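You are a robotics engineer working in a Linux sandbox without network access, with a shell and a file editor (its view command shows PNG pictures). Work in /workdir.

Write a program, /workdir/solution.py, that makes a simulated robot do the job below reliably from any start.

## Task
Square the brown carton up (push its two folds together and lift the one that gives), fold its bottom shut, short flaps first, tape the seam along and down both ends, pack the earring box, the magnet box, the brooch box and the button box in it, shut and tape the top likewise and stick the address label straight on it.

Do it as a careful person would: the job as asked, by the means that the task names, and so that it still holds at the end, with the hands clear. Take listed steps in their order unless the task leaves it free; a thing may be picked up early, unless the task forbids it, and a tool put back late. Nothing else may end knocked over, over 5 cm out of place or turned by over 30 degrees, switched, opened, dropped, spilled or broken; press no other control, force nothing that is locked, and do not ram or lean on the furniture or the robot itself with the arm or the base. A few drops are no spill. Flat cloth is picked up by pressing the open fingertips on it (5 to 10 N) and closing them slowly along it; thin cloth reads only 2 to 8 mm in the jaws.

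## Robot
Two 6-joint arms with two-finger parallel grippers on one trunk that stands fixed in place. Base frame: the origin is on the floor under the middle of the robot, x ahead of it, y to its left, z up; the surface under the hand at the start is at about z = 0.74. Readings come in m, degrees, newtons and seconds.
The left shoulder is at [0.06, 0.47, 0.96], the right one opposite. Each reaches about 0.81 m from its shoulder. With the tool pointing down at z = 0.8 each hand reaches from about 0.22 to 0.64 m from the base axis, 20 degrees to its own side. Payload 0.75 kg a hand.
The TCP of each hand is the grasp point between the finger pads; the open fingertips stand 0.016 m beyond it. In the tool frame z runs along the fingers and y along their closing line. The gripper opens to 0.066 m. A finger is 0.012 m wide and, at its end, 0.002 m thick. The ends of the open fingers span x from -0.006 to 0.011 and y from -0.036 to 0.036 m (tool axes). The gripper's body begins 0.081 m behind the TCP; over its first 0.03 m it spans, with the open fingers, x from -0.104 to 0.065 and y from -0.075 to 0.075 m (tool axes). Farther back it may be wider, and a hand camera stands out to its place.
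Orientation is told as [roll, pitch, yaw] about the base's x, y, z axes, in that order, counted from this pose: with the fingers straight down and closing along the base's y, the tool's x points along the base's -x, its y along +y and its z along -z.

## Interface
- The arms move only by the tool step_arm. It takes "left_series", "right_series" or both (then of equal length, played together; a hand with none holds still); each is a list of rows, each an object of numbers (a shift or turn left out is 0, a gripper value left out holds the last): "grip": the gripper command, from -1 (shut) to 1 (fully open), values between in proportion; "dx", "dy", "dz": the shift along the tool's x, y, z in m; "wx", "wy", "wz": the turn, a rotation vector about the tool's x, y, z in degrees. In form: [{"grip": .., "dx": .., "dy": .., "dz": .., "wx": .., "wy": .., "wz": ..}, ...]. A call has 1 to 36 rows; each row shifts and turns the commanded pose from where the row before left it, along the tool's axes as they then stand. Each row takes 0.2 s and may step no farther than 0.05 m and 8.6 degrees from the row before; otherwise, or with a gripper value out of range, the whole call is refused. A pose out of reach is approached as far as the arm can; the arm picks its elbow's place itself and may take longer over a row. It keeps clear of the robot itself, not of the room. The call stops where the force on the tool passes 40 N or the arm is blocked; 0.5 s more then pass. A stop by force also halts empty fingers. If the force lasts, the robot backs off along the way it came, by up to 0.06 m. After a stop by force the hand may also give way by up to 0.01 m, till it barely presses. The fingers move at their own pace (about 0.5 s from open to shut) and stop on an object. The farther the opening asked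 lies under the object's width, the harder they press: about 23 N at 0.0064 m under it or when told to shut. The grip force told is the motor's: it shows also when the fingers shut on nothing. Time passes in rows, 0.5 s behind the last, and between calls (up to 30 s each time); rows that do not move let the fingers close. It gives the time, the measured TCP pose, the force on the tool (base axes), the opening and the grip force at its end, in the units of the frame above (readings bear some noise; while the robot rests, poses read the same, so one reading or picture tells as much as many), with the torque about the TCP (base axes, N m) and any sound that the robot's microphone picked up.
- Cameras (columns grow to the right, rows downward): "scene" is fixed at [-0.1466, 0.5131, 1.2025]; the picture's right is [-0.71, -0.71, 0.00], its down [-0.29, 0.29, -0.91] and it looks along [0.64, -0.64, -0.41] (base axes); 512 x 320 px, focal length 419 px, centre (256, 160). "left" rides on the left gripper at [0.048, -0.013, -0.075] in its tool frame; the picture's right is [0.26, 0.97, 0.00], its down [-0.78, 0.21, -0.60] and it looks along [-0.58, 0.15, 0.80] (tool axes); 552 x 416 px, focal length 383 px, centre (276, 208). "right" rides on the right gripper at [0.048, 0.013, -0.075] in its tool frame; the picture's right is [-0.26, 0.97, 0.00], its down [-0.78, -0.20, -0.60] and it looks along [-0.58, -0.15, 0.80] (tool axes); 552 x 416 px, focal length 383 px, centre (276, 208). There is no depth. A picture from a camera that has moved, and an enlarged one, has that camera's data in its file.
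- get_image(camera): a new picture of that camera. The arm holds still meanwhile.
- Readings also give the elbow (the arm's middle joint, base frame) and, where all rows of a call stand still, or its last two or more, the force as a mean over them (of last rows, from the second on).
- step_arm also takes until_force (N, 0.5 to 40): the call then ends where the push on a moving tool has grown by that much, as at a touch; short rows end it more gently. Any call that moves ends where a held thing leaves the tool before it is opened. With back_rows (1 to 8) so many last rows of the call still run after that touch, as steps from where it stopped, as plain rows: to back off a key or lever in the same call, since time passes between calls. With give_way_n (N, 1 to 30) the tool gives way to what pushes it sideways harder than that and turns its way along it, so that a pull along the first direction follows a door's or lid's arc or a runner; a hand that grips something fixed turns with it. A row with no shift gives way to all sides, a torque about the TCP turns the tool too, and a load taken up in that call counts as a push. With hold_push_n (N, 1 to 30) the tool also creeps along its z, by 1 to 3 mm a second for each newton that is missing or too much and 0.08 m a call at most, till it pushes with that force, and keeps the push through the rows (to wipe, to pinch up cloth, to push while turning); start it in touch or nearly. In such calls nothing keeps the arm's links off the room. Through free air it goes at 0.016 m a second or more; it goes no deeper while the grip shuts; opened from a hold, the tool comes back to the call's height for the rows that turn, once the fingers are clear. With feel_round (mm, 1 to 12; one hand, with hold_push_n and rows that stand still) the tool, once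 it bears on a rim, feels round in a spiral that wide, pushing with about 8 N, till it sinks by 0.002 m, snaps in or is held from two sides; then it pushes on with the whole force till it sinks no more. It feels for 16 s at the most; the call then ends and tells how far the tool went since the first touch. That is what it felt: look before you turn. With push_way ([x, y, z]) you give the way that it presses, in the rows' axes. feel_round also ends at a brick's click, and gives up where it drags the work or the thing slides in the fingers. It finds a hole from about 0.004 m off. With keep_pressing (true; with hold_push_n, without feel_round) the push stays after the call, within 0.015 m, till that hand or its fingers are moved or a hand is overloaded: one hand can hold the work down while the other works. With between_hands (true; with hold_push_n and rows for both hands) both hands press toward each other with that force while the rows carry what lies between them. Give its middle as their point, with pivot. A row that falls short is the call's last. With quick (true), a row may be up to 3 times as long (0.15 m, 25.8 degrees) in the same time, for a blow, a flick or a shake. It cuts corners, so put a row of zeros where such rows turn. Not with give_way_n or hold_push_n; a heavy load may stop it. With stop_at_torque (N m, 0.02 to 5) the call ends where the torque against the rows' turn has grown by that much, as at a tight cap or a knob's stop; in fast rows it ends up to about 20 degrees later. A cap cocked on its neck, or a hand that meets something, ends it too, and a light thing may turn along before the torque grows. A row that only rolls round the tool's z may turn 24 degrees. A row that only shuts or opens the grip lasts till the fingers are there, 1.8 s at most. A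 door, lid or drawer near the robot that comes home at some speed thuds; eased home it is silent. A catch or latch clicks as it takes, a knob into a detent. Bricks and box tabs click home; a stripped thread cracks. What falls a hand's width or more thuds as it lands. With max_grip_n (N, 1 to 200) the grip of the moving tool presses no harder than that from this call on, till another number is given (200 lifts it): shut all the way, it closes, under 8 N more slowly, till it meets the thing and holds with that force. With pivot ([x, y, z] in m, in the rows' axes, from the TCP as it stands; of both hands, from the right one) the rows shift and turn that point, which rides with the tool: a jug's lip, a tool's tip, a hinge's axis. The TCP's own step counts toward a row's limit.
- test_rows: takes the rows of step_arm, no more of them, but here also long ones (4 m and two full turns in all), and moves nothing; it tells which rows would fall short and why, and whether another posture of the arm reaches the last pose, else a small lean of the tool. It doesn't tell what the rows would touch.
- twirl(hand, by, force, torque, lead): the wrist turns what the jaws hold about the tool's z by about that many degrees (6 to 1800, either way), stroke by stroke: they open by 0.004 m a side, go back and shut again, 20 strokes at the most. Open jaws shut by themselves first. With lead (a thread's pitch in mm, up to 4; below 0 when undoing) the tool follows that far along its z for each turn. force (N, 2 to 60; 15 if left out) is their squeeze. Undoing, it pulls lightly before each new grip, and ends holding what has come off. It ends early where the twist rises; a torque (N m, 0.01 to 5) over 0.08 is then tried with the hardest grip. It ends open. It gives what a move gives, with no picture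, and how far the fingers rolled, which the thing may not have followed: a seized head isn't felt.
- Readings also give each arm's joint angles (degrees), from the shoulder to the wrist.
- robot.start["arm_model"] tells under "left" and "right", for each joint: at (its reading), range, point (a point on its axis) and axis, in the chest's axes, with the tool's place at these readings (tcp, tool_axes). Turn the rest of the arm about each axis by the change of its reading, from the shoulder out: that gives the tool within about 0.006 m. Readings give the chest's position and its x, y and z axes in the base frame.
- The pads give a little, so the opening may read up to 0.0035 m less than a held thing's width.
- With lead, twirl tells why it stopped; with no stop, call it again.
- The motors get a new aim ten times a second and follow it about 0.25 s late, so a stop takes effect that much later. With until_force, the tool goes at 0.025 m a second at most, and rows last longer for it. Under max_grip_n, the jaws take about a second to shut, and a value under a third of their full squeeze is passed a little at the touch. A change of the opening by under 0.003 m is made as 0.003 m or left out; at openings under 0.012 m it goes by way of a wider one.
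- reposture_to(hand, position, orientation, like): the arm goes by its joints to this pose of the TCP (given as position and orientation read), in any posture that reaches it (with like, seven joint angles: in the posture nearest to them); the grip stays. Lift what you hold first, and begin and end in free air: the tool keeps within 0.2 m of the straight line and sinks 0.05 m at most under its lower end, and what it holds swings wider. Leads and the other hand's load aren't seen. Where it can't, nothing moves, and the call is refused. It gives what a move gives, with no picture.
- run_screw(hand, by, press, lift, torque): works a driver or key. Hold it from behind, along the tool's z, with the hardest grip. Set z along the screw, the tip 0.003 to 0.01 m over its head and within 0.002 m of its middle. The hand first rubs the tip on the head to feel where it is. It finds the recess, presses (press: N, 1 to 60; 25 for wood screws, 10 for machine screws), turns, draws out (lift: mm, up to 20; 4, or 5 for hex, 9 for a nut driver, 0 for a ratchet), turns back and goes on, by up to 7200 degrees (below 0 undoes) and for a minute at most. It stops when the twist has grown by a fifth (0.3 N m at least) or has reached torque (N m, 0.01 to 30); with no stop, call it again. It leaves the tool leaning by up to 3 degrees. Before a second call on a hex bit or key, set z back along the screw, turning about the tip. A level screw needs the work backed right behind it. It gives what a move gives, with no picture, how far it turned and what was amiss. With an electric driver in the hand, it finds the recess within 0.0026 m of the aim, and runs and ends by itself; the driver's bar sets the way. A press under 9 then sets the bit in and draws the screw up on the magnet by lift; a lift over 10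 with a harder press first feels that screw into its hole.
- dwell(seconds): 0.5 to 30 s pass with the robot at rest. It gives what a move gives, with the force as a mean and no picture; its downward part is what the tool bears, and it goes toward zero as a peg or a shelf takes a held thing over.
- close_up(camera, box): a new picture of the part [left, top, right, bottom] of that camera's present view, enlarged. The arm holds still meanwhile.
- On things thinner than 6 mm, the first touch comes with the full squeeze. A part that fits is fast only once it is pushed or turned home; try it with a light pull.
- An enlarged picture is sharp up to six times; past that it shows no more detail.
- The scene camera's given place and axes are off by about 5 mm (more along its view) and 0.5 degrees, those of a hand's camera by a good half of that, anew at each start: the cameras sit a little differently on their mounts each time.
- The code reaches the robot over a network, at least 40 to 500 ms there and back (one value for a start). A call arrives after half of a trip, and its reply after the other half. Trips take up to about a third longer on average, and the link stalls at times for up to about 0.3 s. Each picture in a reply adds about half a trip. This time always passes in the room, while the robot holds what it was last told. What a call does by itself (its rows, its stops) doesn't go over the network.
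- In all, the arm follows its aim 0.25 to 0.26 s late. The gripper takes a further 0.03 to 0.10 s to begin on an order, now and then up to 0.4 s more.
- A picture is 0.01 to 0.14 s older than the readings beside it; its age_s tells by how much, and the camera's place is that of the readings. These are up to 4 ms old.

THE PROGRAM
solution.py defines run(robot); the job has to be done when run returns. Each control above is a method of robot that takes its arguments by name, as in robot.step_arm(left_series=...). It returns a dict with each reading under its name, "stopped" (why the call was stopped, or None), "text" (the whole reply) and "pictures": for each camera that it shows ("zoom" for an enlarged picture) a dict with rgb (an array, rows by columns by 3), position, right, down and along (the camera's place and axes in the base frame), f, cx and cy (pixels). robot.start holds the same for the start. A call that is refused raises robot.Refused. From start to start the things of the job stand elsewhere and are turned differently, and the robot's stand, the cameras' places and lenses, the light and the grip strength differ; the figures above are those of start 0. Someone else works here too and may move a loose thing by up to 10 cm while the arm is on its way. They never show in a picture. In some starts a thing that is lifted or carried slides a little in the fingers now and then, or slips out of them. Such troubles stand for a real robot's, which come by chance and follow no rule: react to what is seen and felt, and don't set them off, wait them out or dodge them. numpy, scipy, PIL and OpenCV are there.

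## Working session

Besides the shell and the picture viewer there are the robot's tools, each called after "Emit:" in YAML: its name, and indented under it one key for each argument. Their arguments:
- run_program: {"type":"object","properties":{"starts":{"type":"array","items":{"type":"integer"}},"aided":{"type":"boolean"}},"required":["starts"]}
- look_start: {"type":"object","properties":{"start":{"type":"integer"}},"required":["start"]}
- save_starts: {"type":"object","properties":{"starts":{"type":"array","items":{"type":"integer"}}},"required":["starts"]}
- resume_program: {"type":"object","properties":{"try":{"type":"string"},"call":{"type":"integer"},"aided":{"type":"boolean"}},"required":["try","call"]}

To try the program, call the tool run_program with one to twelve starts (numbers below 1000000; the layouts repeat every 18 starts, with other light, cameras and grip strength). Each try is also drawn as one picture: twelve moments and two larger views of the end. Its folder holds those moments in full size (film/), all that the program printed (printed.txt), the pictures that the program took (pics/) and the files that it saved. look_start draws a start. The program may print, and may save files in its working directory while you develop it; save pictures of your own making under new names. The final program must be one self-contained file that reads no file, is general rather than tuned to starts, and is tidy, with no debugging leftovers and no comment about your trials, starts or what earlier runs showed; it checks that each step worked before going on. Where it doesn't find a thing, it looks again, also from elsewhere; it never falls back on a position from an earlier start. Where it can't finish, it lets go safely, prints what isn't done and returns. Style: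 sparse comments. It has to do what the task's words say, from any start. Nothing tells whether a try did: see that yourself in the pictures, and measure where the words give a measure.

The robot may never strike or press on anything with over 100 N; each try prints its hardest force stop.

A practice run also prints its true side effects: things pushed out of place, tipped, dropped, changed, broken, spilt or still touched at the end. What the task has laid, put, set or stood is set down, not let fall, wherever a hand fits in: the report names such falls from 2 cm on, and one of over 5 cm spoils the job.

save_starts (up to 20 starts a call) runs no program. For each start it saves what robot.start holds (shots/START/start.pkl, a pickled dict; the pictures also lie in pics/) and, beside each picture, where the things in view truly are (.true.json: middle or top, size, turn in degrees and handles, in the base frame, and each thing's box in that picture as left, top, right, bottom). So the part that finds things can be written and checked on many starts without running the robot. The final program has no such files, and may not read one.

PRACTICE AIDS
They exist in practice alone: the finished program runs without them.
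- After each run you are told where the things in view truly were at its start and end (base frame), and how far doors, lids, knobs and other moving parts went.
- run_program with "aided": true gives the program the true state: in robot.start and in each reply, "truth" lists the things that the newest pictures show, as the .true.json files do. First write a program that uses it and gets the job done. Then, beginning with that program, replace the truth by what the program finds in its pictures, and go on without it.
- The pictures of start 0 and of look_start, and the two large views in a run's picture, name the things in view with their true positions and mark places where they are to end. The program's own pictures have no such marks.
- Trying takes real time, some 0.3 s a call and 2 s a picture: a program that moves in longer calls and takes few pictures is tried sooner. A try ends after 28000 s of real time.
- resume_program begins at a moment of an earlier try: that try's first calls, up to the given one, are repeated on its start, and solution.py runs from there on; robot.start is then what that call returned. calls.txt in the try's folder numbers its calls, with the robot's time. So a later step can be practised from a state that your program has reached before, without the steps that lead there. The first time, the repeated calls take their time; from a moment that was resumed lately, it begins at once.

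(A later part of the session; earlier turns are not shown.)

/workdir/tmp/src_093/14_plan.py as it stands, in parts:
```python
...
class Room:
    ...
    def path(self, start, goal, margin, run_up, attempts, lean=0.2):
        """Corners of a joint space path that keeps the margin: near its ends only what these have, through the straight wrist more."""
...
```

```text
truly, parts that move: brown carton left bottom flap turns from 90 (shut) to 0 (open) degrees: 0 at the start, 0 to 146.6 on the way, 89.7 at the end; brown carton front bottom flap turns from 90 (shut) to 0 (open) degrees: 0 at the start, 0 to 90.3 on the way, 90 at the end; brown carton left wall turns from 90 (shut) to 0 (open) degrees: 2 at the start, 2 to 135 on the way, 88.7 at the end; brown carton back bottom flap turns from 90 (shut) to 0 (open) degrees: 0 at the start, 0 to 90.4 on the way, 90 at the end; brown carton left top flap turns from 90 (shut) to 0 (open) degrees: 0 at the start, 0 to 144.3 on the way, 90 at the end; brown carton back wall turns from 90 (shut) to 0 (open) degrees: 178 at the start, 45 to 178 on the way, 91.3 at the end; brown carton front top flap turns from 90 (shut) to 0 (open) degrees: 0 at the start, -69.3 to 90.3 on the way, 90.2 at the end; brown carton right bottom flap turns from 90 (shut) to 0 (open) degrees: -0 at the start, -0 to 149.7 on the way, 89.7 at the end
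Trouble in fill: the carton cannot be brought into place
The carton is packed, taped and labelled.

start 86: the program ran to its end; ended at 1608 s after 824 calls; force stops 0; side effects: none; picture: runs/094_start86/film.png
truly, at the start (base frame, m): brown carton middle [0.414, -0.161, 0.742], turned -85.0 degrees; earring box middle [0.3, 0.119, 0.753], turned 178.0 degrees; brown carton inside top [0.372, -0.165, 0.818], turned -85.0 degrees; magnet box middle [0.315, 0.235, 0.755], turned -115.0 degrees; brooch box middle [0.449, 0.022, 0.752], turned -26.0 degrees; button box middle [0.422, 0.128, 0.754], turned 142.0 degrees; address label middle [0.545, 0.095, 0.815], turned -88.0 degrees; brown carton back wall middle [0.429, -0.31, 0.751], turned to 178.0 degrees (shut 90.0, open 0.0); brown carton left wall middle [0.411, -0.131, 0.748], turned to 2.0 degrees (shut 90.0, open 0.0); brown carton front bottom flap middle [0.328, -0.169, 0.742], turned to 0.0 degrees (shut 90.0, open 0.0); brown carton left bottom flap middle [0.329, -0.139, 0.748], turned to 0.0 degrees (shut 90.0, open 0.0); brown carton back bottom flap middle [0.343, -0.318, 0.751], turned to 0.0 degrees (shut 90.0, open 0.0); brown carton front top flap middle [0.5, -0.153, 0.742], turned to 0.0 degrees (shut 90.0, open 0.0); brown carton right wall middle [0.431, -0.34, 0.744], turned to 2.0 degrees (shut 90.0, open 0.0); brown carton left top flap middle [0.493, -0.123, 0.748], turned to 0.0 degrees (shut 90.0, open 0.0); brown carton back top flap middle [0.514, -0.302, 0.751], turned to 0.0 degrees (shut 90.0, open 0.0)
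truly, at the end (base frame, m): brown carton middle [0.456, -0.087, 0.79], turned -45.0 degrees; address label middle [0.38, -0.168, 0.84], turned -134.0 degrees; corner log middle [0.346, 0.46, 0.779], turned -90.0 degrees; brown carton back top flap middle [0.38, -0.174, 0.838], turned to 90.4 degrees (shut 90.0, open 0.0); toadstool stem middle [0.394, 0.416, 0.768], turned -90.0 degrees; corner log middle [0.394, 0.46, 0.779], turned -90.0 degrees; corner log middle [0.346, 0.504, 0.779], turned -90.0 degrees; brown carton back wall middle [0.353, -0.201, 0.79], turned to 92.5 degrees (shut 90.0, open 0.0); corner log middle [0.394, 0.504, 0.779], turned -90.0 degrees; brown carton right top flap middle [0.452, -0.194, 0.832], turned to 93.0 degrees (shut 90.0, open 0.0); brown carton right wall middle [0.481, -0.219, 0.79], turned to 87.5 degrees (shut 90.0, open 0.0); brown carton left top flap middle [0.357, -0.095, 0.833], turned to 91.8 degrees (shut 90.0, open 0.0); brown carton front top flap middle [0.429, -0.115, 0.838], turned to 90.3 degrees (shut 90.0, open 0.0); red tape gun middle [0.44, -0.521, 0.769], turned 11.0 degrees; toadstool cap middle [0.51, 0.375, 0.749], turned 90.0 degrees; toadstool cap middle [0.51, 0.445, 0.749], turned 90.0 degrees
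truly, parts that move: brown carton back wall turns from 90 (shut) to 0 (open) degrees: 178 at the start, 45 to 178 on the way, 92.5 at the end; brown carton left wall turns from 90 (shut) to 0 (open) degrees: 2 at the start, 2 to 135 on the way, 87.5 at the end; brown carton front bottom flap turns from 90 (shut) to 0 (open) degrees: 0 at the start, 0 to 90.3 on the way, 90 at the end; brown carton left bottom flap turns from 90 (shut) to 0 (open) degrees: 0 at the start, 0 to 145.5 on the way, 89.7 at the end; brown carton back bottom flap turns from 90 (shut) to 0 (open) degrees: 0 at the start, 0 to 90.3 on the way, 90 at the end; brown carton front top flap turns from 90 (shut) to 0 (open) degrees: 0 at the start, -66.9 to 90.5 on the way, 90.3 at the end; brown carton right wall turns from 90 (shut) to 0 (open) degrees: 2 at the start, 2 to 135 on the way, 87.5 at the end; brown carton left top flap turns from 90 (shut) to 0 (open) degrees: 0 at the start, 0 to 153.6 on the way, 91.8 at the end
The carton is packed, taped and labelled.

start 89: the program ran to its end; ended at 1594 s after 836 calls; force stops 0; side effects: none; picture: runs/094_start89/film.png
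truly, at the start (base frame, m): brown carton middle [0.395, -0.163, 0.742], turned -91.0 degrees; earring box middle [0.325, 0.188, 0.753], turned -99.0 degrees; brown carton inside top [0.353, -0.163, 0.818], turned -91.0 degrees; magnet box middle [0.344, 0.031, 0.755], turned -8.0 degrees; brooch box middle [0.449, 0.06, 0.752], turned 69.0 degrees; button box middle [0.442, 0.158, 0.754], turned 34.0 degrees; address label middle [0.585, 0.13, 0.815], turned -117.0 degrees; brown carton left bottom flap middle [0.313, -0.132, 0.748], turned to 0.0 degrees (shut 90.0, open 0.0); brown carton front bottom flap middle [0.308, -0.162, 0.742], turned to 0.0 degrees (shut 90.0, open 0.0); brown carton left wall middle [0.395, -0.133, 0.748], turned to 2.0 degrees (shut 90.0, open 0.0); brown carton left top flap middle [0.477, -0.134, 0.748], turned to 0.0 degrees (shut 90.0, open 0.0); brown carton back bottom flap middle [0.307, -0.312, 0.751], turned to 0.0 degrees (shut 90.0, open 0.0); brown carton front top flap middle [0.481, -0.164, 0.742], turned to 0.0 degrees (shut 90.0, open 0.0); brown carton back wall middle [0.393, -0.313, 0.751], turned to 178.0 degrees (shut 90.0, open 0.0); brown carton right bottom flap middle [0.311, -0.342, 0.744], turned to -0.0 degrees (shut 90.0, open 0.0); brown carton right wall middle [0.393, -0.343, 0.744], turned to 2.0 degrees (shut 90.0, open 0.0)
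truly, at the end (base frame, m): brown carton middle [0.451, -0.095, 0.79], turned -45.0 degrees; address label middle [0.373, -0.176, 0.84], turned -134.0 degrees; brown carton back top flap middle [0.372, -0.18, 0.838], turned to 90.3 degrees (shut 90.0, open 0.0); toadstool stem middle [0.346, 0.466, 0.768], turned -90.0 degrees; brown carton back wall middle [0.345, -0.207, 0.79], turned to 91.5 degrees (shut 90.0, open 0.0); corner log middle [0.346, 0.51, 0.779], turned -90.0 degrees; toadstool stem middle [0.394, 0.466, 0.768], turned -90.0 degrees; brown carton right top flap middle [0.446, -0.2, 0.834], turned to 90.0 degrees (shut 90.0, open 0.0); corner log middle [0.394, 0.51, 0.779], turned -90.0 degrees; corner log middle [0.346, 0.554, 0.779], turned -90.0 degrees; corner log middle [0.394, 0.554, 0.779], turned -90.0 degrees; brown carton right wall middle [0.473, -0.227, 0.79], turned to 88.5 degrees (shut 90.0, open 0.0); brown carton left top flap middle [0.35, -0.102, 0.834], turned to 90.0 degrees (shut 90.0, open 0.0); brown carton front top flap middle [0.424, -0.122, 0.838], turned to 90.2 degrees (shut 90.0, open 0.0); brown carton back bottom flap middle [0.372, -0.18, 0.742], turned to 90.0 degrees (shut 90.0, open 0.0); toadstool cap middle [0.51, 0.425, 0.749], turned 90.0 degrees
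truly, parts that move: brown carton left bottom flap turns from 90 (shut) to 0 (open) degrees: 0 at the start, 0 to 145.9 on the way, 89.8 at the end; brown carton front bottom flap turns from 90 (shut) to 0 (open) degrees: 0 at the start, 0 to 90.3 on the way, 90 at the end; brown carton left wall turns from 90 (shut) to 0 (open) degrees: 2 at the start, 2 to 135 on the way, 88.5 at the end; brown carton left top flap turns from 90 (shut) to 0 (open) degrees: 0 at the start, 0 to 146.5 on the way, 90 at the end; brown carton back bottom flap turns from 90 (shut) to 0 (open) degrees: 0 at the start, 0 to 90.3 on the way, 90 at the end; brown carton front top flap turns from 90 (shut) to 0 (open) degrees: 0 at the start, -70.6 to 90.4 on the way, 90.2 at the end; brown carton back wall turns from 90 (shut) to 0 (open) degrees: 178 at the start, 45 to 178 on the way, 91.5 at the end; brown carton right bottom flap turns from 90 (shut) to 0 (open) degrees: -0 at the start, -0 to 148.8 on the way, 89.7 at the end
Trouble in seal: a move stopped short: stopped in row 9 (right hand): the held thing left the tool; the commanded pose is now the measured one
The carton is packed, taped and labelled.

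start 90: the program ran to its end; ended at 1457 s after 773 calls; force stops 0; side effects: none; picture: runs/094_start90/film.png
truly, at the start (base frame, m): brown carton middle [0.439, -0.115, 0.742], turned -90.0 degrees; earring box middle [0.343, 0.064, 0.753], turned 35.0 degrees; brown carton inside top [0.397, -0.115, 0.818], turned -90.0 degrees; magnet box middle [0.44, 0.181, 0.755], turned -123.0 degrees; brooch box middle [0.465, 0.056, 0.752], turned 1.0 degrees; button box middle [0.318, 0.231, 0.754], turned -91.0 degrees; address label middle [0.595, 0.182, 0.815], turned -108.0 degrees; label feeder middle [0.62, 0.174, 0.777], turned -108.0 degrees; brown carton left bottom flap middle [0.357, -0.085, 0.748], turned to 0.0 degrees (shut 90.0, open 0.0); brown carton front bottom flap middle [0.353, -0.115, 0.742], turned to 0.0 degrees (shut 90.0, open 0.0); brown carton left wall middle [0.439, -0.085, 0.748], turned to 2.0 degrees (shut 90.0, open 0.0); toadstool cap middle [0.51, 0.425, 0.749], turned 90.0 degrees; brown carton left top flap middle [0.522, -0.085, 0.748], turned to 0.0 degrees (shut 90.0, open 0.0); brown carton back bottom flap middle [0.353, -0.265, 0.751], turned to 0.0 degrees (shut 90.0, open 0.0); brown carton right bottom flap middle [0.356, -0.295, 0.744], turned to -0.0 degrees (shut 90.0, open 0.0); brown carton front top flap middle [0.526, -0.115, 0.742], turned to 0.0 degrees (shut 90.0, open 0.0)
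truly, at the end (base frame, m): brown carton middle [0.455, -0.083, 0.79], turned -43.0 degrees; address label middle [0.379, -0.164, 0.84], turned -133.0 degrees; brown carton back top flap middle [0.376, -0.167, 0.838], turned to 90.3 degrees (shut 90.0, open 0.0); brown carton back wall middle [0.35, -0.195, 0.79], turned to 90.5 degrees (shut 90.0, open 0.0); brown carton right top flap middle [0.452, -0.186, 0.834], turned to 90.0 degrees (shut 90.0, open 0.0); brown carton right wall middle [0.48, -0.212, 0.79], turned to 89.5 degrees (shut 90.0, open 0.0); brown carton left top flap middle [0.353, -0.092, 0.834], turned to 90.0 degrees (shut 90.0, open 0.0); brown carton front top flap middle [0.429, -0.11, 0.838], turned to 90.2 degrees (shut 90.0, open 0.0); toadstool cap middle [0.51, 0.425, 0.749], turned 90.0 degrees; brown carton left wall middle [0.325, -0.066, 0.79], turned to 89.5 degrees (shut 90.0, open 0.0); red tape gun middle [0.512, -0.555, 0.769], turned 12.0 degrees; label feeder middle [0.62, 0.174, 0.777], turned -108.0 degrees
truly, parts that move: brown carton left bottom flap turns from 90 (shut) to 0 (open) degrees: 0 at the start, 0 to 147.1 on the way, 89.7 at the end; brown carton front bottom flap turns from 90 (shut) to 0 (open) degrees: 0 at the start, -0.1 to 90.3 on the way, 90 at the end; brown carton left wall turns from 90 (shut) to 0 (open) degrees: 2 at the start, 2 to 135 on the way, 89.5 at the end; brown carton left top flap turns from 90 (shut) to 0 (open) degrees: 0 at the start, 0 to 149.4 on the way, 90 at the end; brown carton back bottom flap turns from 90 (shut) to 0 (open) degrees: 0 at the start, 0 to 90.4 on the way, 90 at the end; brown carton right bottom flap turns from 90 (shut) to 0 (open) degrees: -0 at the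 start, -0 to 152.5 on the way, 89.8 at the end; brown carton front top flap turns from 90 (shut) to 0 (open) degrees: 0 at the start, -70.5 to 90.4 on the way, 90.2 at the end; brown carton back wall turns from 90 (shut) to 0 (open) degrees: 178 at the start, 45 to 178 on the way, 90.5 at the end
The carton is packed, taped and labelled.

start 91: the program ran to its end; ended at 1595 s after 790 calls; force stops 0; side effects: none; picture: runs/094_start91/film.png
truly, at the start (base frame, m): brown carton middle [0.426, -0.021, 0.742], turned -97.0 degrees; earring box middle [0.309, 0.33, 0.753], turned -161.0 degrees; brown carton inside top [0.384, -0.016, 0.818], turned -97.0 degrees; magnet box middle [0.36, 0.175, 0.755], turned -72.0 degrees; brooch box middle [0.467, 0.209, 0.752], turned 169.0 degrees; button box middle [0.445, 0.319, 0.754], turned 4.0 degrees; address label middle [0.567, 0.21, 0.815], turned -76.0 degrees; brown carton left bottom flap middle [0.348, 0.018, 0.748], turned to 0.0 degrees (shut 90.0, open 0.0); brown carton front bottom flap middle [0.34, -0.011, 0.742], turned to 0.0 degrees (shut 90.0, open 0.0); brown carton left wall middle [0.43, 0.009, 0.748], turned to 2.0 degrees (shut 90.0, open 0.0); brown carton back bottom flap middle [0.323, -0.16, 0.751], turned to 0.0 degrees (shut 90.0, open 0.0); brown carton back wall middle [0.409, -0.17, 0.751], turned to 178.0 degrees (shut 90.0, open 0.0); brown carton left top flap middle [0.511, -0.001, 0.748], turned to 0.0 degrees (shut 90.0, open 0.0); brown carton front top flap middle [0.512, -0.031, 0.742], turned to 0.0 degrees (shut 90.0, open 0.0); brown carton back top flap middle [0.495, -0.18, 0.751], turned to 0.0 degrees (shut 90.0, open 0.0); label feeder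 middle [0.593, 0.217, 0.777], turned -76.0 degrees
truly, at the end (base frame, m): brown carton middle [0.458, -0.078, 0.79], turned -40.0 degrees; address label middle [0.386, -0.16, 0.84], turned -131.0 degrees; brown carton back top flap middle [0.385, -0.167, 0.838], turned to 90.3 degrees (shut 90.0, open 0.0); brown carton back wall middle [0.361, -0.197, 0.79], turned to 90.9 degrees (shut 90.0, open 0.0); brown carton right top flap middle [0.462, -0.182, 0.834], turned to 90.0 degrees (shut 90.0, open 0.0); brown carton left top flap middle [0.357, -0.093, 0.834], turned to 90.0 degrees (shut 90.0, open 0.0); brown carton right wall middle [0.491, -0.206, 0.79], turned to 89.1 degrees (shut 90.0, open 0.0); brown carton front top flap middle [0.434, -0.107, 0.838], turned to 90.2 degrees (shut 90.0, open 0.0); red tape gun middle [0.493, -0.432, 0.769], turned 14.0 degrees; brown carton left wall middle [0.328, -0.068, 0.79], turned to 89.1 degrees (shut 90.0, open 0.0); label feeder middle [0.593, 0.216, 0.777], turned -76.0 degrees
truly, parts that move: brown carton left bottom flap turns from 90 (shut) to 0 (open) degrees: 0 at the start, 0 to 150.6 on the way, 89.7 at the end; brown carton front bottom flap turns from 90 (shut) to 0 (open) degrees: 0 at the start, -0.2 to 90.4 on the way, 90 at the end; brown carton left wall turns from 90 (shut) to 0 (open) degrees: 2 at the start, 2 to 135 on the way, 89.1 at the end; brown carton back bottom flap turns from 90 (shut) to 0 (open) degrees: 0 at the start, 0 to 90.4 on the way, 90.2 at the end; brown carton back wall turns from 90 (shut) to 0 (open) degrees: 178 at the start, 45 to 178 on the way, 90.9 at the end; brown carton left top flap turns from 90 (shut) to 0 (open) degrees: 0 at the start, 0 to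 148.1 on the way, 90 at the end; brown carton front top flap turns from 90 (shut) to 0 (open) degrees: 0 at the start, -73 to 90.4 on the way, 90.2 at the end; brown carton back top flap turns from 90 (shut) to 0 (open) degrees: 0 at the start, -74.3 to 90.3 on the way, 90.3 at the end
Trouble in clear_boxes: a move stopped short: stopped in row 10 (left hand): the held thing left the tool; the commanded pose is now the measured one
The carton is packed, taped and labelled.

start 106: the program ran to its end; ended at 1712 s after 774 calls; force stops 0; side effects: none; picture: runs/094_start106/film.png
truly, at the start (base frame, m): brown carton middle [0.379, -0.086, 0.742], turned -97.0 degrees; earring box middle [0.35, 0.101, 0.753], turned 33.0 degrees; brown carton inside top [0.337, -0.081, 0.818], turned -97.0 degrees; magnet box middle [0.327, 0.217, 0.755], turned -82.0 degrees; brooch box middle [0.47, 0.165, 0.752], turned 54.0 degrees; button box middle [0.446, 0.275, 0.754], turned -67.0 degrees; address label middle [0.59, 0.217, 0.815], turned -108.0 degrees; label feeder middle [0.615, 0.209, 0.777], turned -108.0 degrees; toadstool cap middle [0.51, 0.475, 0.749], turned 90.0 degrees; toadstool stem middle [0.394, 0.516, 0.768], turned -90.0 degrees; brown carton left bottom flap middle [0.301, -0.046, 0.748], turned to 0.0 degrees (shut 90.0, open 0.0); brown carton front bottom flap middle [0.293, -0.075, 0.742], turned to 0.0 degrees (shut 90.0, open 0.0); toadstool stem middle [0.346, 0.516, 0.768], turned -90.0 degrees; brown carton left wall middle [0.382, -0.056, 0.748], turned to 2.0 degrees (shut 90.0, open 0.0); corner log middle [0.394, 0.56, 0.779], turned -90.0 degrees; corner log middle [0.346, 0.56, 0.779], turned -90.0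 degrees
truly, at the end (base frame, m): brown carton middle [0.46, -0.078, 0.79], turned -41.0 degrees; address label middle [0.388, -0.162, 0.84], turned -130.0 degrees; brown carton back top flap middle [0.387, -0.167, 0.838], turned to 90.3 degrees (shut 90.0, open 0.0); brown carton back wall middle [0.362, -0.196, 0.79], turned to 91.1 degrees (shut 90.0, open 0.0); brown carton right top flap middle [0.463, -0.182, 0.834], turned to 90.0 degrees (shut 90.0, open 0.0); red tape gun middle [0.436, -0.488, 0.769], turned 17.0 degrees; corner log middle [0.394, 0.56, 0.779], turned -90.0 degrees; brown carton left top flap middle [0.359, -0.092, 0.834], turned to 90.0 degrees (shut 90.0, open 0.0); brown carton right wall middle [0.492, -0.207, 0.79], turned to 88.9 degrees (shut 90.0, open 0.0); brown carton front top flap middle [0.435, -0.107, 0.838], turned to 90.2 degrees (shut 90.0, open 0.0); corner log middle [0.394, 0.604, 0.779], turned -90.0 degrees; toadstool cap middle [0.51, 0.475, 0.749], turned 90.0 degrees; brown carton left wall middle [0.33, -0.068, 0.79], turned to 88.9 degrees (shut 90.0, open 0.0); toadstool cap middle [0.51, 0.545, 0.749], turned 90.0 degrees; label feeder middle [0.615, 0.209, 0.777], turned -108.0 degrees; chimney pot middle [0.5, 0.645, 0.752], turned 90.0 degrees
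truly, parts that move: brown carton left bottom flap turns from 90 (shut) to 0 (open) degrees: 0 at the start, 0 to 144.2 on the way, 89.7 at the end; brown carton front bottom flap turns from 90 (shut) to 0 (open) degrees: 0 at the start, -0.1 to 90.3 on the way, 90 at the end; brown carton left wall turns from 90 (shut) to 0 (open) degrees: 2 at the start, 2 to 135 on the way, 88.9 at the end; brown carton back bottom flap turns from 90 (shut) to 0 (open) degrees: 0 at the start, 0 to 90.3 on the way, 90 at the end; brown carton back wall turns from 90 (shut) to 0 (open) degrees: 178 at the start, 45 to 178 on the way, 91.1 at the end; brown carton left top flap turns from 90 (shut) to 0 (open) degrees: 0 at the start, 0 to 144.9 on the way, 90 at the end; brown carton right bottom flap turns from 90 (shut) to 0 (open) degrees: -0 at the start, -0 to 148.6 on the way, 89.7 at the end; brown carton front top flap turns from 90 (shut) to 0 (open) degrees: 0 at the start, -71.6 to 90.3 on the way, 90.2 at the end
The carton is packed, taped and labelled.

start 94: the program ran to its end; ended at 1653 s after 880 calls; force stops 0; side effects: none; picture: runs/094_start94/film.png
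truly, at the start (base frame, m): brown carton middle [0.479, -0.226, 0.742], turned -113.0 degrees; earring box middle [0.385, -0.035, 0.753], turned 159.0 degrees; brown carton inside top [0.441, -0.21, 0.818], turned -113.0 degrees; magnet box middle [0.426, 0.149, 0.755], turned -79.0 degrees; brooch box middle [0.515, -0.047, 0.752], turned 108.0 degrees; button box middle [0.394, 0.244, 0.754], turned 3.0 degrees; address label middle [0.572, 0.095, 0.815], turned -85.0 degrees; brown carton left bottom flap middle [0.415, -0.166, 0.748], turned to 0.0 degrees (shut 90.0, open 0.0); brown carton front bottom flap middle [0.4, -0.193, 0.742], turned to 0.0 degrees (shut 90.0, open 0.0); brown carton left wall middle [0.491, -0.198, 0.748], turned to 2.0 degrees (shut 90.0, open 0.0); brown carton back bottom flap middle [0.342, -0.331, 0.751], turned to 0.0 degrees (shut 90.0, open 0.0); brown carton back wall middle [0.422, -0.364, 0.751], turned to 178.0 degrees (shut 90.0, open 0.0); brown carton right bottom flap middle [0.334, -0.36, 0.744], turned to -0.0 degrees (shut 90.0, open 0.0); brown carton left top flap middle [0.567, -0.23, 0.748], turned to 0.0 degrees (shut 90.0, open 0.0); label feeder middle [0.598, 0.097, 0.777], turned -85.0 degrees; brown carton front top flap middle [0.559, -0.259, 0.742], turned to 0.0 degrees (shut 90.0, open 0.0)
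truly, at the end (base frame, m): brown carton middle [0.456, -0.084, 0.79], turned -43.0 degrees; address label middle [0.384, -0.166, 0.84], turned -132.0 degrees; toadstool stem middle [0.346, 0.416, 0.768], turned -90.0 degrees; corner log middle [0.394, 0.46, 0.779], turned -90.0 degrees; brown carton back top flap middle [0.381, -0.172, 0.838], turned to 90.3 degrees (shut 90.0, open 0.0); brown carton back wall middle [0.355, -0.2, 0.79], turned to 91.6 degrees (shut 90.0, open 0.0); brown carton right top flap middle [0.455, -0.189, 0.834], turned to 90.0 degrees (shut 90.0, open 0.0); brown carton left top flap middle [0.355, -0.095, 0.834], turned to 90.0 degrees (shut 90.0, open 0.0); brown carton right wall middle [0.484, -0.214, 0.79], turned to 88.4 degrees (shut 90.0, open 0.0); brown carton front top flap middle [0.43, -0.112, 0.838], turned to 90.2 degrees (shut 90.0, open 0.0); brown carton left wall middle [0.327, -0.07, 0.79], turned to 88.4 degrees (shut 90.0, open 0.0); cat figure middle [0.559, 0.5, 0.766], turned -96.0 degrees; red tape gun middle [0.516, -0.564, 0.769], turned -2.0 degrees; cottage lawn middle [0.43, 0.695, 0.748], turned -90.0 degrees
truly, parts that move: brown carton left bottom flap turns from 90 (shut) to 0 (open) degrees: 0 at the start, 0 to 149.4 on the way, 89.7 at the end; brown carton front bottom flap turns from 90 (shut) to 0 (open) degrees: 0 at the start, 0 to 90.3 on the way, 90 at the end; brown carton left wall turns from 90 (shut) to 0 (open) degrees: 2 at the start, 2 to 135 on the way, 88.4 at the end; brown carton back bottom flap turns from 90 (shut) to 0 (open) degrees: 0 at the start, 0 to 90.3 on the way, 90 at the end; brown carton back wall turns from 90 (shut) to 0 (open) degrees: 178 at the start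, 45 to 178 on the way, 91.6 at the end; brown carton right bottom flap turns from 90 (shut) to 0 (open) degrees: -0 at the start, -0 to 150.5 on the way, 89.7 at the end; brown carton left top flap turns from 90 (shut) to 0 (open) degrees: 0 at the start, 0 to 146.3 on the way, 90 at the end; brown carton front top flap turns from 90 (shut) to 0 (open) degrees: 0 at the start, -72 to 90.4 on the way, 90.2 at the end
Trouble in clear_boxes: a move stopped short: stopped in row 4 (left hand): the held thing left the tool; the commanded pose is now the measured one
The carton is packed, taped and labelled.

start 95: the program ran to its end; ended at 1564 s after 758 calls; force stops 0; side effects: none; picture: runs/094_start95/film.png
truly, at the start (base frame, m): brown carton middle [0.456, -0.104, 0.742], turned -86.0 degrees; earring box middle [0.369, 0.282, 0.753], turned -91.0 degrees; brown carton inside top [0.414, -0.107, 0.818], turned -86.0 degrees; magnet box middle [0.487, 0.079, 0.755], turned 148.0 degrees; brooch box middle [0.381, 0.07, 0.752], turned 163.0 degrees; button box middle [0.46, 0.252, 0.754], turned -63.0 degrees; address label middle [0.665, 0.21, 0.815], turned -82.0 degrees; brown carton left bottom flap middle [0.372, -0.079, 0.748], turned to 0.0 degrees (shut 90.0, open 0.0); brown carton front bottom flap middle [0.37, -0.11, 0.742], turned to 0.0 degrees (shut 90.0, open 0.0); brown carton back bottom flap middle [0.38, -0.259, 0.751], turned to 0.0 degrees (shut 90.0, open 0.0); brown carton left wall middle [0.454, -0.074, 0.748], turned to 2.0 degrees (shut 90.0, open 0.0); brown carton right bottom flap middle [0.385, -0.289, 0.744], turned to -0.0 degrees (shut 90.0, open 0.0); brown carton back wall middle [0.466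, -0.254, 0.751], turned to 178.0 degrees (shut 90.0, open 0.0); brown carton right wall middle [0.468, -0.284, 0.744], turned to 2.0 degrees (shut 90.0, open 0.0); brown carton left top flap middle [0.537, -0.069, 0.748], turned to 0.0 degrees (shut 90.0, open 0.0); brown carton front top flap middle [0.543, -0.099, 0.742], turned to 0.0 degrees (shut 90.0, open 0.0)
truly, at the end (base frame, m): brown carton middle [0.464, -0.088, 0.79], turned -45.0 degrees; address label middle [0.386, -0.167, 0.84], turned -135.0 degrees; brown carton back top flap middle [0.384, -0.172, 0.838], turned to 90.3 degrees (shut 90.0, open 0.0); brown carton back wall middle [0.357, -0.199, 0.79], turned to 91.0 degrees (shut 90.0, open 0.0); brown carton right top flap middle [0.459, -0.193, 0.834], turned to 90.0 degrees (shut 90.0, open 0.0); toadstool stem middle [0.396, 0.516, 0.768], turned -90.0 degrees; corner log middle [0.396, 0.56, 0.779], turned -90.0 degrees; brown carton right wall middle [0.486, -0.219, 0.79], turned to 89.0 degrees (shut 90.0, open 0.0); toadstool stem middle [0.444, 0.516, 0.768], turned -90.0 degrees; brown carton left top flap middle [0.363, -0.094, 0.834], turned to 90.0 degrees (shut 90.0, open 0.0); brown carton front top flap middle [0.437, -0.115, 0.838], turned to 90.3 degrees (shut 90.0, open 0.0); corner log middle [0.444, 0.56, 0.779], turned -90.0 degrees; corner log middle [0.444, 0.604, 0.779], turned -90.0 degrees; brown carton left wall middle [0.335, -0.068, 0.79], turned to 89.0 degrees (shut 90.0, open 0.0); toadstool cap middle [0.56, 0.475, 0.749], turned 90.0 degrees; red tape gun middle [0.577, -0.482, 0.769], turned 16.0 degrees
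truly, parts that move: brown carton left bottom flap turns from 90 (shut) to 0 (open) degrees: 0 at the start, 0 to 154.7 on the way, 89.9 at the end; brown carton front bottom flap turns from 90 (shut) to 0 (open) degrees: 0 at the start, 0 to 90.4 on the way, 90.1 at the end; brown carton back bottom flap turns from 90 (shut) to 0 (open) degrees: 0 at the start, 0 to 90.4 on the way, 90 at the end; brown carton left wall turns from 90 (shut) to 0 (open) degrees: 2 at the start, 2 to 135 on the way, 89 at the end; brown carton right bottom flap turns from 90 (shut) to 0 (open) degrees: -0 at the start, -0 to 155.7 on the way, 90.4 at the end; brown carton back wall turns from 90 (shut) to 0 (open) degrees: 178 at the start, 45 to 178 on the way, 91 at the end; brown carton right wall turns from 90 (shut) to 0 (open) degrees: 2 at the start, 2 to 135 on the way, 89 at the end; brown carton left top flap turns from 90 (shut) to 0 (open) degrees: 0 at the start, 0 to 149.2 on the way, 90 at the end
The carton is packed, taped and labelled.

start 96: the program ran to its end; ended at 1599 s after 830 calls; force stops 0; side effects: none; picture: runs/094_start96/film.png
truly, at the start (base frame, m): brown carton middle [0.387, -0.141, 0.742], turned -61.0 degrees; earring box middle [0.307, 0.031, 0.753], turned 9.0 degrees; brown carton inside top [0.35, -0.161, 0.818], turned -61.0 degrees; magnet box middle [0.317, 0.155, 0.755], turned 155.0 degrees; brooch box middle [0.486, 0.232, 0.752], turned 33.0 degrees; button box middle [0.331, 0.262, 0.754], turned 162.0 degrees; address label middle [0.585, 0.18, 0.815], turned -97.0 degrees; brown carton left bottom flap middle [0.3, -0.155, 0.748], turned to 0.0 degrees (shut 90.0, open 0.0); brown carton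 front bottom flap middle [0.312, -0.183, 0.742], turned to 0.0 degrees (shut 90.0, open 0.0); brown carton left wall middle [0.373, -0.115, 0.748], turned to 2.0 degrees (shut 90.0, open 0.0); brown carton back bottom flap middle [0.384, -0.314, 0.751], turned to 0.0 degrees (shut 90.0, open 0.0); brown carton back wall middle [0.459, -0.272, 0.751], turned to 178.0 degrees (shut 90.0, open 0.0); brown carton right bottom flap middle [0.402, -0.339, 0.744], turned to -0.0 degrees (shut 90.0, open 0.0); brown carton left top flap middle [0.445, -0.075, 0.748], turned to 0.0 degrees (shut 90.0, open 0.0); brown carton front top flap middle [0.463, -0.1, 0.742], turned to 0.0 degrees (shut 90.0, open 0.0); brown carton back top flap middle [0.535, -0.231, 0.751], turned to 0.0 degrees (shut 90.0, open 0.0)
truly, at the end (base frame, m): brown carton middle [0.45, -0.081, 0.79], turned -39.0 degrees; address label middle [0.381, -0.168, 0.84], turned -128.0 degrees; brown carton back top flap middle [0.379, -0.171, 0.838], turned to 90.3 degrees (shut 90.0, open 0.0); toadstool stem middle [0.346, 0.466, 0.768], turned -90.0 degrees; corner log middle [0.346, 0.51, 0.779], turned -90.0 degrees; brown carton back wall middle [0.355, -0.201, 0.79], turned to 90.3 degrees (shut 90.0, open 0.0); toadstool stem middle [0.394, 0.466, 0.768], turned -90.0 degrees; corner log middle [0.394, 0.51, 0.779], turned -90.0 degrees; brown carton right top flap middle [0.456, -0.184, 0.834], turned to 90.0 degrees (shut 90.0, open 0.0); corner log middle [0.346, 0.554, 0.779], turned -90.0 degrees; corner log middle [0.394, 0.554, 0.779], turned -90.0 degrees; brown carton left top flap middle [0.349, -0.098, 0.834], turned to 90.0 degrees (shut 90.0, open 0.0); brown carton right wall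 middle [0.486, -0.208, 0.79], turned to 89.7 degrees (shut 90.0, open 0.0); brown carton front top flap middle [0.426, -0.11, 0.838], turned to 90.2 degrees (shut 90.0, open 0.0); toadstool cap middle [0.51, 0.425, 0.749], turned 90.0 degrees; red tape gun middle [0.45, -0.54, 0.769], turned 4.0 degrees
truly, parts that move: brown carton left bottom flap turns from 90 (shut) to 0 (open) degrees: 0 at the start, 0 to 146.8 on the way, 89.7 at the end; brown carton front bottom flap turns from 90 (shut) to 0 (open) degrees: 0 at the start, 0 to 90.3 on the way, 90 at the end; brown carton left wall turns from 90 (shut) to 0 (open) degrees: 2 at the start, 2 to 135 on the way, 89.7 at the end; brown carton back bottom flap turns from 90 (shut) to 0 (open) degrees: 0 at the start, 0 to 90.4 on the way, 90 at the end; brown carton back wall turns from 90 (shut) to 0 (open) degrees: 178 at the start, 45 to 178 on the way, 90.3 at the end; brown carton right bottom flap turns from 90 (shut) to 0 (open) degrees: -0 at the start, -0 to 149.4 on the way, 89.8 at the end; brown carton left top flap turns from 90 (shut) to 0 (open) degrees: 0 at the start, 0 to 143.5 on the way, 90 at the end; brown carton front top flap turns from 90 (shut) to 0 (open) degrees: 0 at the start, -73.4 to 90.4 on the way, 90.2 at the end
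The carton is packed, taped and labelled.
```

View /workdir/runs/094_start83/film.png

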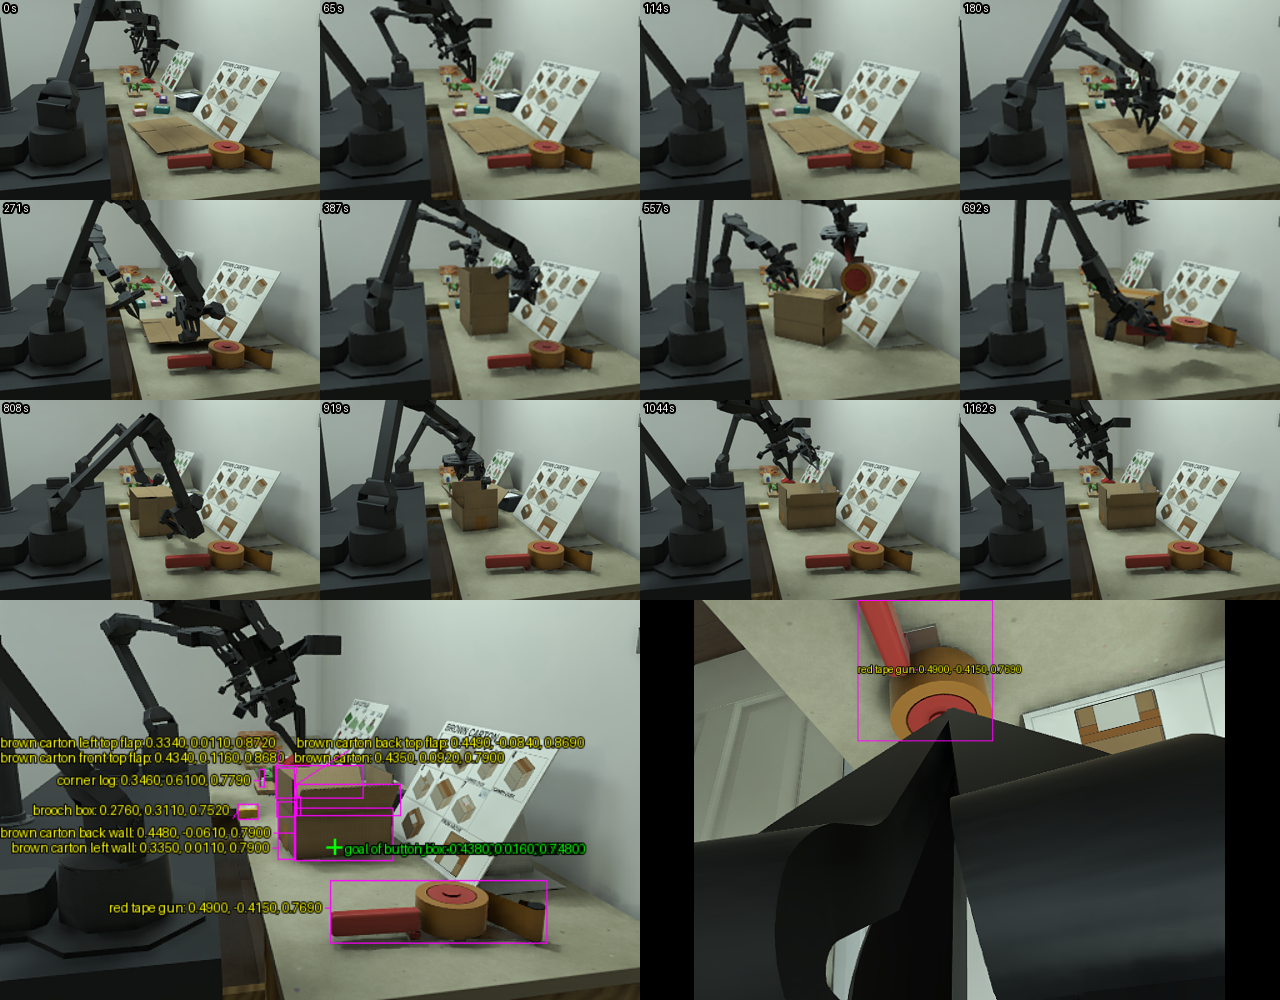

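```bash
cd /workdir; ls runs/094_start83; ls runs/094_start83/pics | tail -70 | tr '\n' ' '; tail -130 runs/094_start83/calls.txt | cut -c1-170
```

```text
calls.txt
film
film.png
pics
printed.txt
solution.py
503_zoom.json 503_zoom.png 506_left.json 506_left.png 507_zoom.json 507_zoom.png 514_left.json 514_left.png 515_scene.json 515_scene.png 516_left.json 516_left.png 517_zoom.json 517_zoom.png 519_zoom.json 519_zoom.png 520_zoom.json 520_zoom.png 525_scene.json 525_scene.png 528_left.json 528_left.png 529_zoom.json 529_zoom.png 531_left.json 531_left.png 532_zoom.json 532_zoom.png 540_left.json 540_left.png 541_scene.json 541_scene.png 543_zoom.json 543_zoom.png 545_left.json 545_left.png 546_zoom.json 546_zoom.png 547_scene.json 547_scene.png 549_zoom.json 549_zoom.png 551_left.json 551_left.png 552_zoom.json 552_zoom.png 553_scene.json 553_scene.png 555_zoom.json 555_zoom.png 557_left.json 557_left.png 558_zoom.json 558_zoom.png 559_scene.json 559_scene.png 561_zoom.json 561_zoom.png 563_left.json 563_left.png 564_zoom.json 564_zoom.png 565_scene.json 565_scene.png 567_zoom.json 567_zoom.png 569_left.json 569_left.png 570_zoom.json 570_zoom.png 403 820.0 s close_up
404 821.5 s step_arm
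405 822.4 s step_arm
406 823.3 s step_arm
407 825.0 s step_arm
408 831.9 s step_arm
409 833.6 s step_arm
410 833.8 s get_image
411 834.3 s get_image
412 834.7 s close_up
413 835.6 s get_image
414 842.8 s step_arm
415 847.4 s step_arm
416 847.6 s get_image
417 848.0 s get_image
418 848.4 s close_up
419 849.9 s step_arm
420 850.8 s step_arm
421 851.7 s step_arm
422 853.5 s step_arm
423 856.6 s step_arm
424 858.4 s step_arm
425 858.5 s get_image
426 859.0 s get_image
427 859.4 s close_up
428 861.2 s get_image
429 867.0 s step_arm
430 870.1 s step_arm
431 875.2 s step_arm
432 876.7 s step_arm
433 876.9 s get_image
434 877.4 s get_image
435 877.8 s close_up
436 879.2 s step_arm
437 880.1 s step_arm
438 881.1 s step_arm
439 882.1 s step_arm
440 886.0 s step_arm
441 890.8 s dwell
442 893.9 s step_arm
443 894.1 s get_image
444 894.5 s get_image
445 894.9 s close_up
446 896.7 s get_image
447 898.6 s step_arm
448 906.7 s step_arm
449 907.6 s step_arm
450 907.8 s close_up
451 908.2 s close_up
452 908.6 s close_up
453 909.9 s step_arm
454 910.9 s step_arm
455 911.8 s step_arm
456 912.7 s step_arm
457 914.6 s step_arm
458 916.9 s step_arm
459 918.4 s step_arm
460 918.6 s get_image
461 924.2 s step_arm
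462 929.9 s step_arm
463 930.1 s get_image
464 930.5 s close_up
465 931.9 s step_arm
466 932.8 s step_arm
467 933.0 s get_image
468 933.4 s close_up
469 935.1 s step_arm
470 941.2 s step_arm
471 943.6 s step_arm
472 947.9 s step_arm
473 949.1 s step_arm
474 954.2 s step_arm
475 954.4 s get_image
476 954.9 s get_image
477 955.4 s get_image
478 955.9 s close_up
479 962.0 s step_arm
480 962.2 s close_up
481 962.7 s close_up
482 964.0 s step_arm
483 965.9 s step_arm
484 968.4 s step_arm
485 969.9 s step_arm
486 970.1 s get_image
487 979.0 s step_arm
488 980.9 s step_arm
489 981.1 s get_image
490 981.5 s close_up
491 982.9 s step_arm
492 983.0 s get_image
493 983.5 s close_up
494 985.3 s step_arm
495 991.5 s step_arm
496 993.0 s step_arm
497 997.3 s step_arm
498 998.7 s step_arm
499 1006.6 s step_arm
500 1011.4 s step_arm
501 1011.6 s get_image
502 1013.0 s get_image
503 1023.9 s step_arm
504 1024.1 s close_up
505 1035.5 s step_arm
506 1035.7 s get_image
507 1036.1 s close_up
508 1043.9 s get_image
509 1055.2 s step_arm
510 1055.4 s close_up
511 1067.9 s step_arm
512 1068.1 s get_image
513 1068.5 s close_up
514 1072.3 s get_image
515 1082.7 s step_arm
516 1082.9 s close_up
517 1095.1 s step_arm
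518 1095.3 s get_image
519 1095.7 s close_up
520 1100.7 s get_image
521 1110.5 s step_arm
522 1110.7 s close_up
523 1122.0 s step_arm
524 1122.2 s get_image
525 1122.6 s close_up
526 1127.3 s get_image
527 1138.5 s step_arm
528 1138.7 s close_up
529 1151.1 s step_arm
530 1151.3 s get_image
531 1151.7 s close_up
532 1162.2 s step_arm
```

```bash
cd /workdir; cat dev/mont.py | head -30; ls runs/094_start83/pics/*.png | tail -52 | xargs -n1 basename | tr '\n' ' '; python3 - <<'E'
import glob,cv2,numpy as np,os
fs=sorted(glob.glob('runs/094_start83/pics/*.png'))
fs=[f for f in fs if 495<=int(os.path.basename(f)[:3])<=547]
ims=[]
for f in fs:
    im=cv2.resize(cv2.imread(f),(400,290)); cv2.putText(im,os.path.basename(f)[:-4],(4,16),0,0.55,(0,255,255),2); ims.append(im)
while len(ims)%5: ims.append(ims[0]*0)
cv2.imwrite('tmp/m.png',np.vstack([np.hstack(ims[i:i+5]) for i in range(0,len(ims),5)]))
E
sed -n 1,400p src/40_job.py | sed -n '185,400p'
```

```text
import sys
from PIL import Image, ImageDraw
# usage: mont.py out cols scale files...   (suffix :r rotates 180)
out, cols, sc = sys.argv[1], int(sys.argv[2]), float(sys.argv[3])
ims=[]
for f in sys.argv[4:]:
    rot=f.endswith(':r')
    if rot: f=f[:-2]
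    im=Image.open(f).convert('RGB')
    if rot: im=im.rotate(180)
    im=im.resize((int(im.width*sc),int(im.height*sc)),Image.LANCZOS)
    ImageDraw.Draw(im).text((3,3),f.split('/')[-1],fill=(255,255,0))
    ims.append(im)
w=max(i.width for i in ims);h=max(i.height for i in ims)
W=Image.new('RGB',(w*cols,h*((len(ims)+cols-1)//cols)))
for i,im in enumerate(ims): W.paste(im,((i%cols)*w,(i//cols)*h))
W.save(out)
457_zoom.png 464_left.png 465_right.png 466_zoom.png 467_scene.png 472_left.png 473_right.png 474_zoom.png 482_left.png 483_right.png 484_zoom.png 485_scene.png 489_zoom.png 490_zoom.png 491_zoom.png 499_scene.png 502_left.png 503_zoom.png 506_left.png 507_zoom.png 514_left.png 515_scene.png 516_left.png 517_zoom.png 519_zoom.png 520_zoom.png 525_scene.png 528_left.png 529_zoom.png 531_left.png 532_zoom.png 540_left.png 541_scene.png 543_zoom.png 545_left.png 546_zoom.png 547_scene.png 549_zoom.png 551_left.png 552_zoom.png 553_scene.png 555_zoom.png 557_left.png 558_zoom.png 559_scene.png 561_zoom.png 563_left.png 564_zoom.png 565_scene.png 567_zoom.png 569_left.png 570_zoom.png 
        options = [(abs(lean - 42) / 60 + (apart - 0.04) * 10, side, lean, apart)
                   for side, lean, apart in product((1, -1), (42, 34, 50), (0.04, 0.055))]
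        ways = way(*self.reach('carton', way, options, 'fold the long flaps', gap,
                               instead=lambda: {'carton': self.carton.folded(0, to)}))
        self.along(ways, np.s_[1:13], step=0.01, rest=1)
        self.call('dwell', seconds=4)
        self.along(ways, np.s_[13:], step=0.012, rest=1)
        self.things['carton'] = self.carton.folded(0, to - face * 40)
        self.observe('carton', angles=self.carton.upper_index[::2])

    def shut(self, places):
        for most in (160, 166, 172):
            if self.carton.upper[1::2].min() < 82:
                if self.carton.upper[::2].max() > 15:
                    self.long_flaps(-60)
                self.bring(self.carton.roll, places, near=0.03)
                self.short_flaps(most)
            if self.carton.upper[1::2].min() > 82:
                if self.carton.upper[::2].min() < -12:
                    self.long_flaps(35)
                self.long_flaps(90)
                if self.carton.upper[::2].min() > 30:
                    return
        raise Trouble('the flaps do not fold')

    # ------------------------------------------------------------ boxes

    @staticmethod
    def box_way(get_box, hand):
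        def way(turned, askew, tilt, sway, off):
            box = get_box()
            pose = (box.pose @ Pose(0 * Z, spin(2, turned)) @ Pose((off, 0, max(box.size[2] - 0.008, 0.022)), spin(2, askew))
                    @ Pose(0 * Z, spin(0, sway) @ spin(1, -tilt) @ DOWN))
            return {hand: [pose - 0.04 * pose.R[:, 2] + 0.02 * Z, pose, pose + 0.04 * Z]}
        return way

    @staticmethod
    def box_grips(box, packing=False):
        length = box.size[0]
        ways = product(range(0, 360, 90 if length < 0.055 else 180), *(((0,), (22, 26), (0,), (0,)) if packing else
                       ((0, 15, -15), (22, 10, 0, 35, -15, 46, -30, -42), (0, 13, -13), (0, length / 2 - 0.017, 0.017 - length / 2))))
        return [(abs(tilt - 22) / 300 + abs(sway) / 60 + abs(askew) / 60 + 0.12 * bool(off), turned, askew, tilt, sway, off)
                for turned, askew, tilt, sway, off in ways]

    def can_take(self, box, hand, packing=False, least=0.1):
        instead = {box.name: box} | ({'carton': self.open_carton()} if packing else {})
        return self.choose(self.box_way(lambda: box, hand), self.box_grips(box, packing), 0.066, [box.name, 'table', 'beyond'], instead,
                           enough=0, least=least)

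    def take_box(self, name, hand, packing=False):
        way = self.box_way(lambda: self.things[name], hand)
        for attempt in range(4):
            grip = self.reach(name, way, self.box_grips(self.things[name], packing), f'pick the {name} up', 0.066, ['table', 'beyond'])
            (_, on, above), box = way(*grip)[hand], self.things[name]
            self.move(**{hand: on}, step=0.012, rest=1)
            if abs(self.grip(hand, 0, rest=4, max_grip_n=14) - box.size[1]) < 0.006:
                self.hold(hand, name, box)
                self.move(**{hand: above}, step=0.015, rest=1)
                if self.holds(hand):
                    return
            self.let_go(hand, 0.066)
            self.move(**{hand: above}, step=0.015, rest=1)
            self.observe(name)
        raise Trouble(f'the {name} cannot be picked up')

    def holds(self, hand):
        return self.arms[hand].gap > 0.012

    def let_go(self, hand, gap):
        arm = self.arms[hand]
        if arm.load:
            self.things[arm.load[0]] = self.known(arm.load[0])
        arm.load, arm.held, arm.weight = None, np.zeros((0, 4)), 0.0
        self.grip(hand, gap, rest=2)

    def box_grip(self, hand):
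        """The tool in the frame of the box it holds, that frame turned so that x runs across the jaws."""
        grip = self.arms[hand].load[1].pose.inv
        return Pose(0 * Z, spin(2, -90 * round((heading(grip.R[:, 1]) - 90) / 90))) @ grip

    def set_down(self, hand, places, instead=None):
        """Sets the held box down at one of the places (cost, x, y), if possible so that the left hand can take it up well."""
        self.check_grip(self.arms[hand].load[0])
        name, box = self.arms[hand].load
        others = [t for other, t in {**self.things, **(instead or {})}.items() if other not in ('table', 'beyond')]
        solid = Solid([b for t in others for b in t.blocks()]
                      + [Block(t.pose, (-0.014, -0.047, 0), (0.014, 0.047, 0.02)) for t in others if isinstance(t, Box)])
        outline, grip = box.at(Pose(0 * Z)).blocks()[0].points(0.015), self.box_grip(hand)

        def way(x, y, yaw, ready):
            place = flat(x, y, yaw)
            points, poses = place @ outline, [place @ grip + Z * up for up in (0.05, 0.0005)]
            if (points[:, 0].min() > self.edge and points[:, 1].max() < 0.355 and solid.distance(points).min() > 0.008
                    and (not ready or self.can_take(box.at(place), 'left', hand == 'left', 0.35))):
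                return {hand: poses}

        options = [(cost + 0.03 * (yaw % 90 > 0) + 0.2 * (norm(self.known(name).pose.p[:2] - (x, y)) < 0.02) + 0.4 * (not ready), x, y, yaw, ready)
                   for cost, x, y in places for yaw, ready in product(range(0, 360, 30), (True, False))]
        above, on = way(*self.enter(way, options, f'put the {name} aside', None, ['table', 'beyond'], instead, enough=0.3)[:3], False)[hand]
        self.settle(hand)
        self.move(**{hand: on}, step=0.01, rest=2)
        self.let_go(hand, 0.066)
        self.move(**{hand: above}, step=0.015, rest=1)
        self.observe(name)

    def put_by(self, hand):
        """The right hand puts its box within the left one's reach, the left hand out of the carton's way."""
        if hand == 'right':
            self.set_down(hand, [(np.hypot(x - 0.34, y - 0.02) * 3, x, y)
                                 for x, y in product(np.arange(0.29, 0.48, 0.02), np.arange(-0.08, 0.12, 0.02))])
        else:
            self.set_down(hand, [((0.33 - y) * 3 + abs(x - self.edge) * 0.3, x, y)
                                 for x, y in product(self.edge + np.arange(0.027, 0.3, 0.015), np.arange(0.2, 0.331, 0.016))],
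                          {'later': self.open_carton()})

    def park(self, name):
        box = self.things[name]
        for hand in ('right', 'left')[bool(self.can_take(box, 'left') or not self.can_take(box, 'right')):]:
            self.take_box(name, hand)
            self.put_by(hand)

    def pack(self, name):
        """Sets the box on the lower of two stacks, which stand in the middle to leave the short flaps room."""
        if not self.can_take(self.things[name], 'left', packing=True):
            self.park(name)
        self.take_box(name, 'left', packing=True)
        length, width, height = self.left.load[1].size
        side, under = min(self.stacks.items(), key=lambda stack: stack[1])

        def way(short, lean):
            """The hand comes in leaning toward its shoulder, or the wrist would be out of reach."""
            floor = self.carton.lid - Z * (2 * Carton.LID - Carton.BOARD - under - short)
            on = floor @ Pose(Y * side * (Carton.WIDE / 2 - length / 2 - 0.003), spin(2, side * 90)) @ self.box_grip('left')
            stops = (0.012, 0.215 - under), (0.012, 0.15 - under), (0.012, 0.1 - under), (0, 0.06 - under), (0, -0.002)
            return {'left': [on.about(floor.p, -floor.R[:, 1] * (lean + 55 * up)) + floor.R @ vec(-0.15 * up, -side * inward, up) for inward, up in stops]}

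        options = [(short * 10 + lean / 60, short, lean) for short, lean in product((0, 0.004, 0.008), (0, 5))]
        self.reach('carton', way, options, f'pack the {name}', touch=[*BOXES, 'table'], enough=0)
        self.check_grip(name)
        poses = way(*self.enter(way, options, f'pack the {name}', touch=[*BOXES, 'carton', 'table'], enough=0))['left']
        self.move(left=poses[1:], step=0.01, rest=2)
        self.let_go('left', width + 0.008)
        self.move(left=[poses[-1] + 0.03 * Z] + poses[-2::-1], step=0.015, rest=1)
        if self.find_box(name):
            self.stacks[side] += height

    def find_box(self, name):
        """Strikes the box off if it is in the carton, and tells so; else finds it outside."""
        if self.carton.roll != -180 or not self.contains(name):
            self.observe(name)
            if (np.abs(self.carton.lid.inv @ self.things[name].pose.p + Carton.LID * Z) > (0.09, 0.06, Carton.LID)).any():
                return False
        return bool(self.things.pop(name))
```

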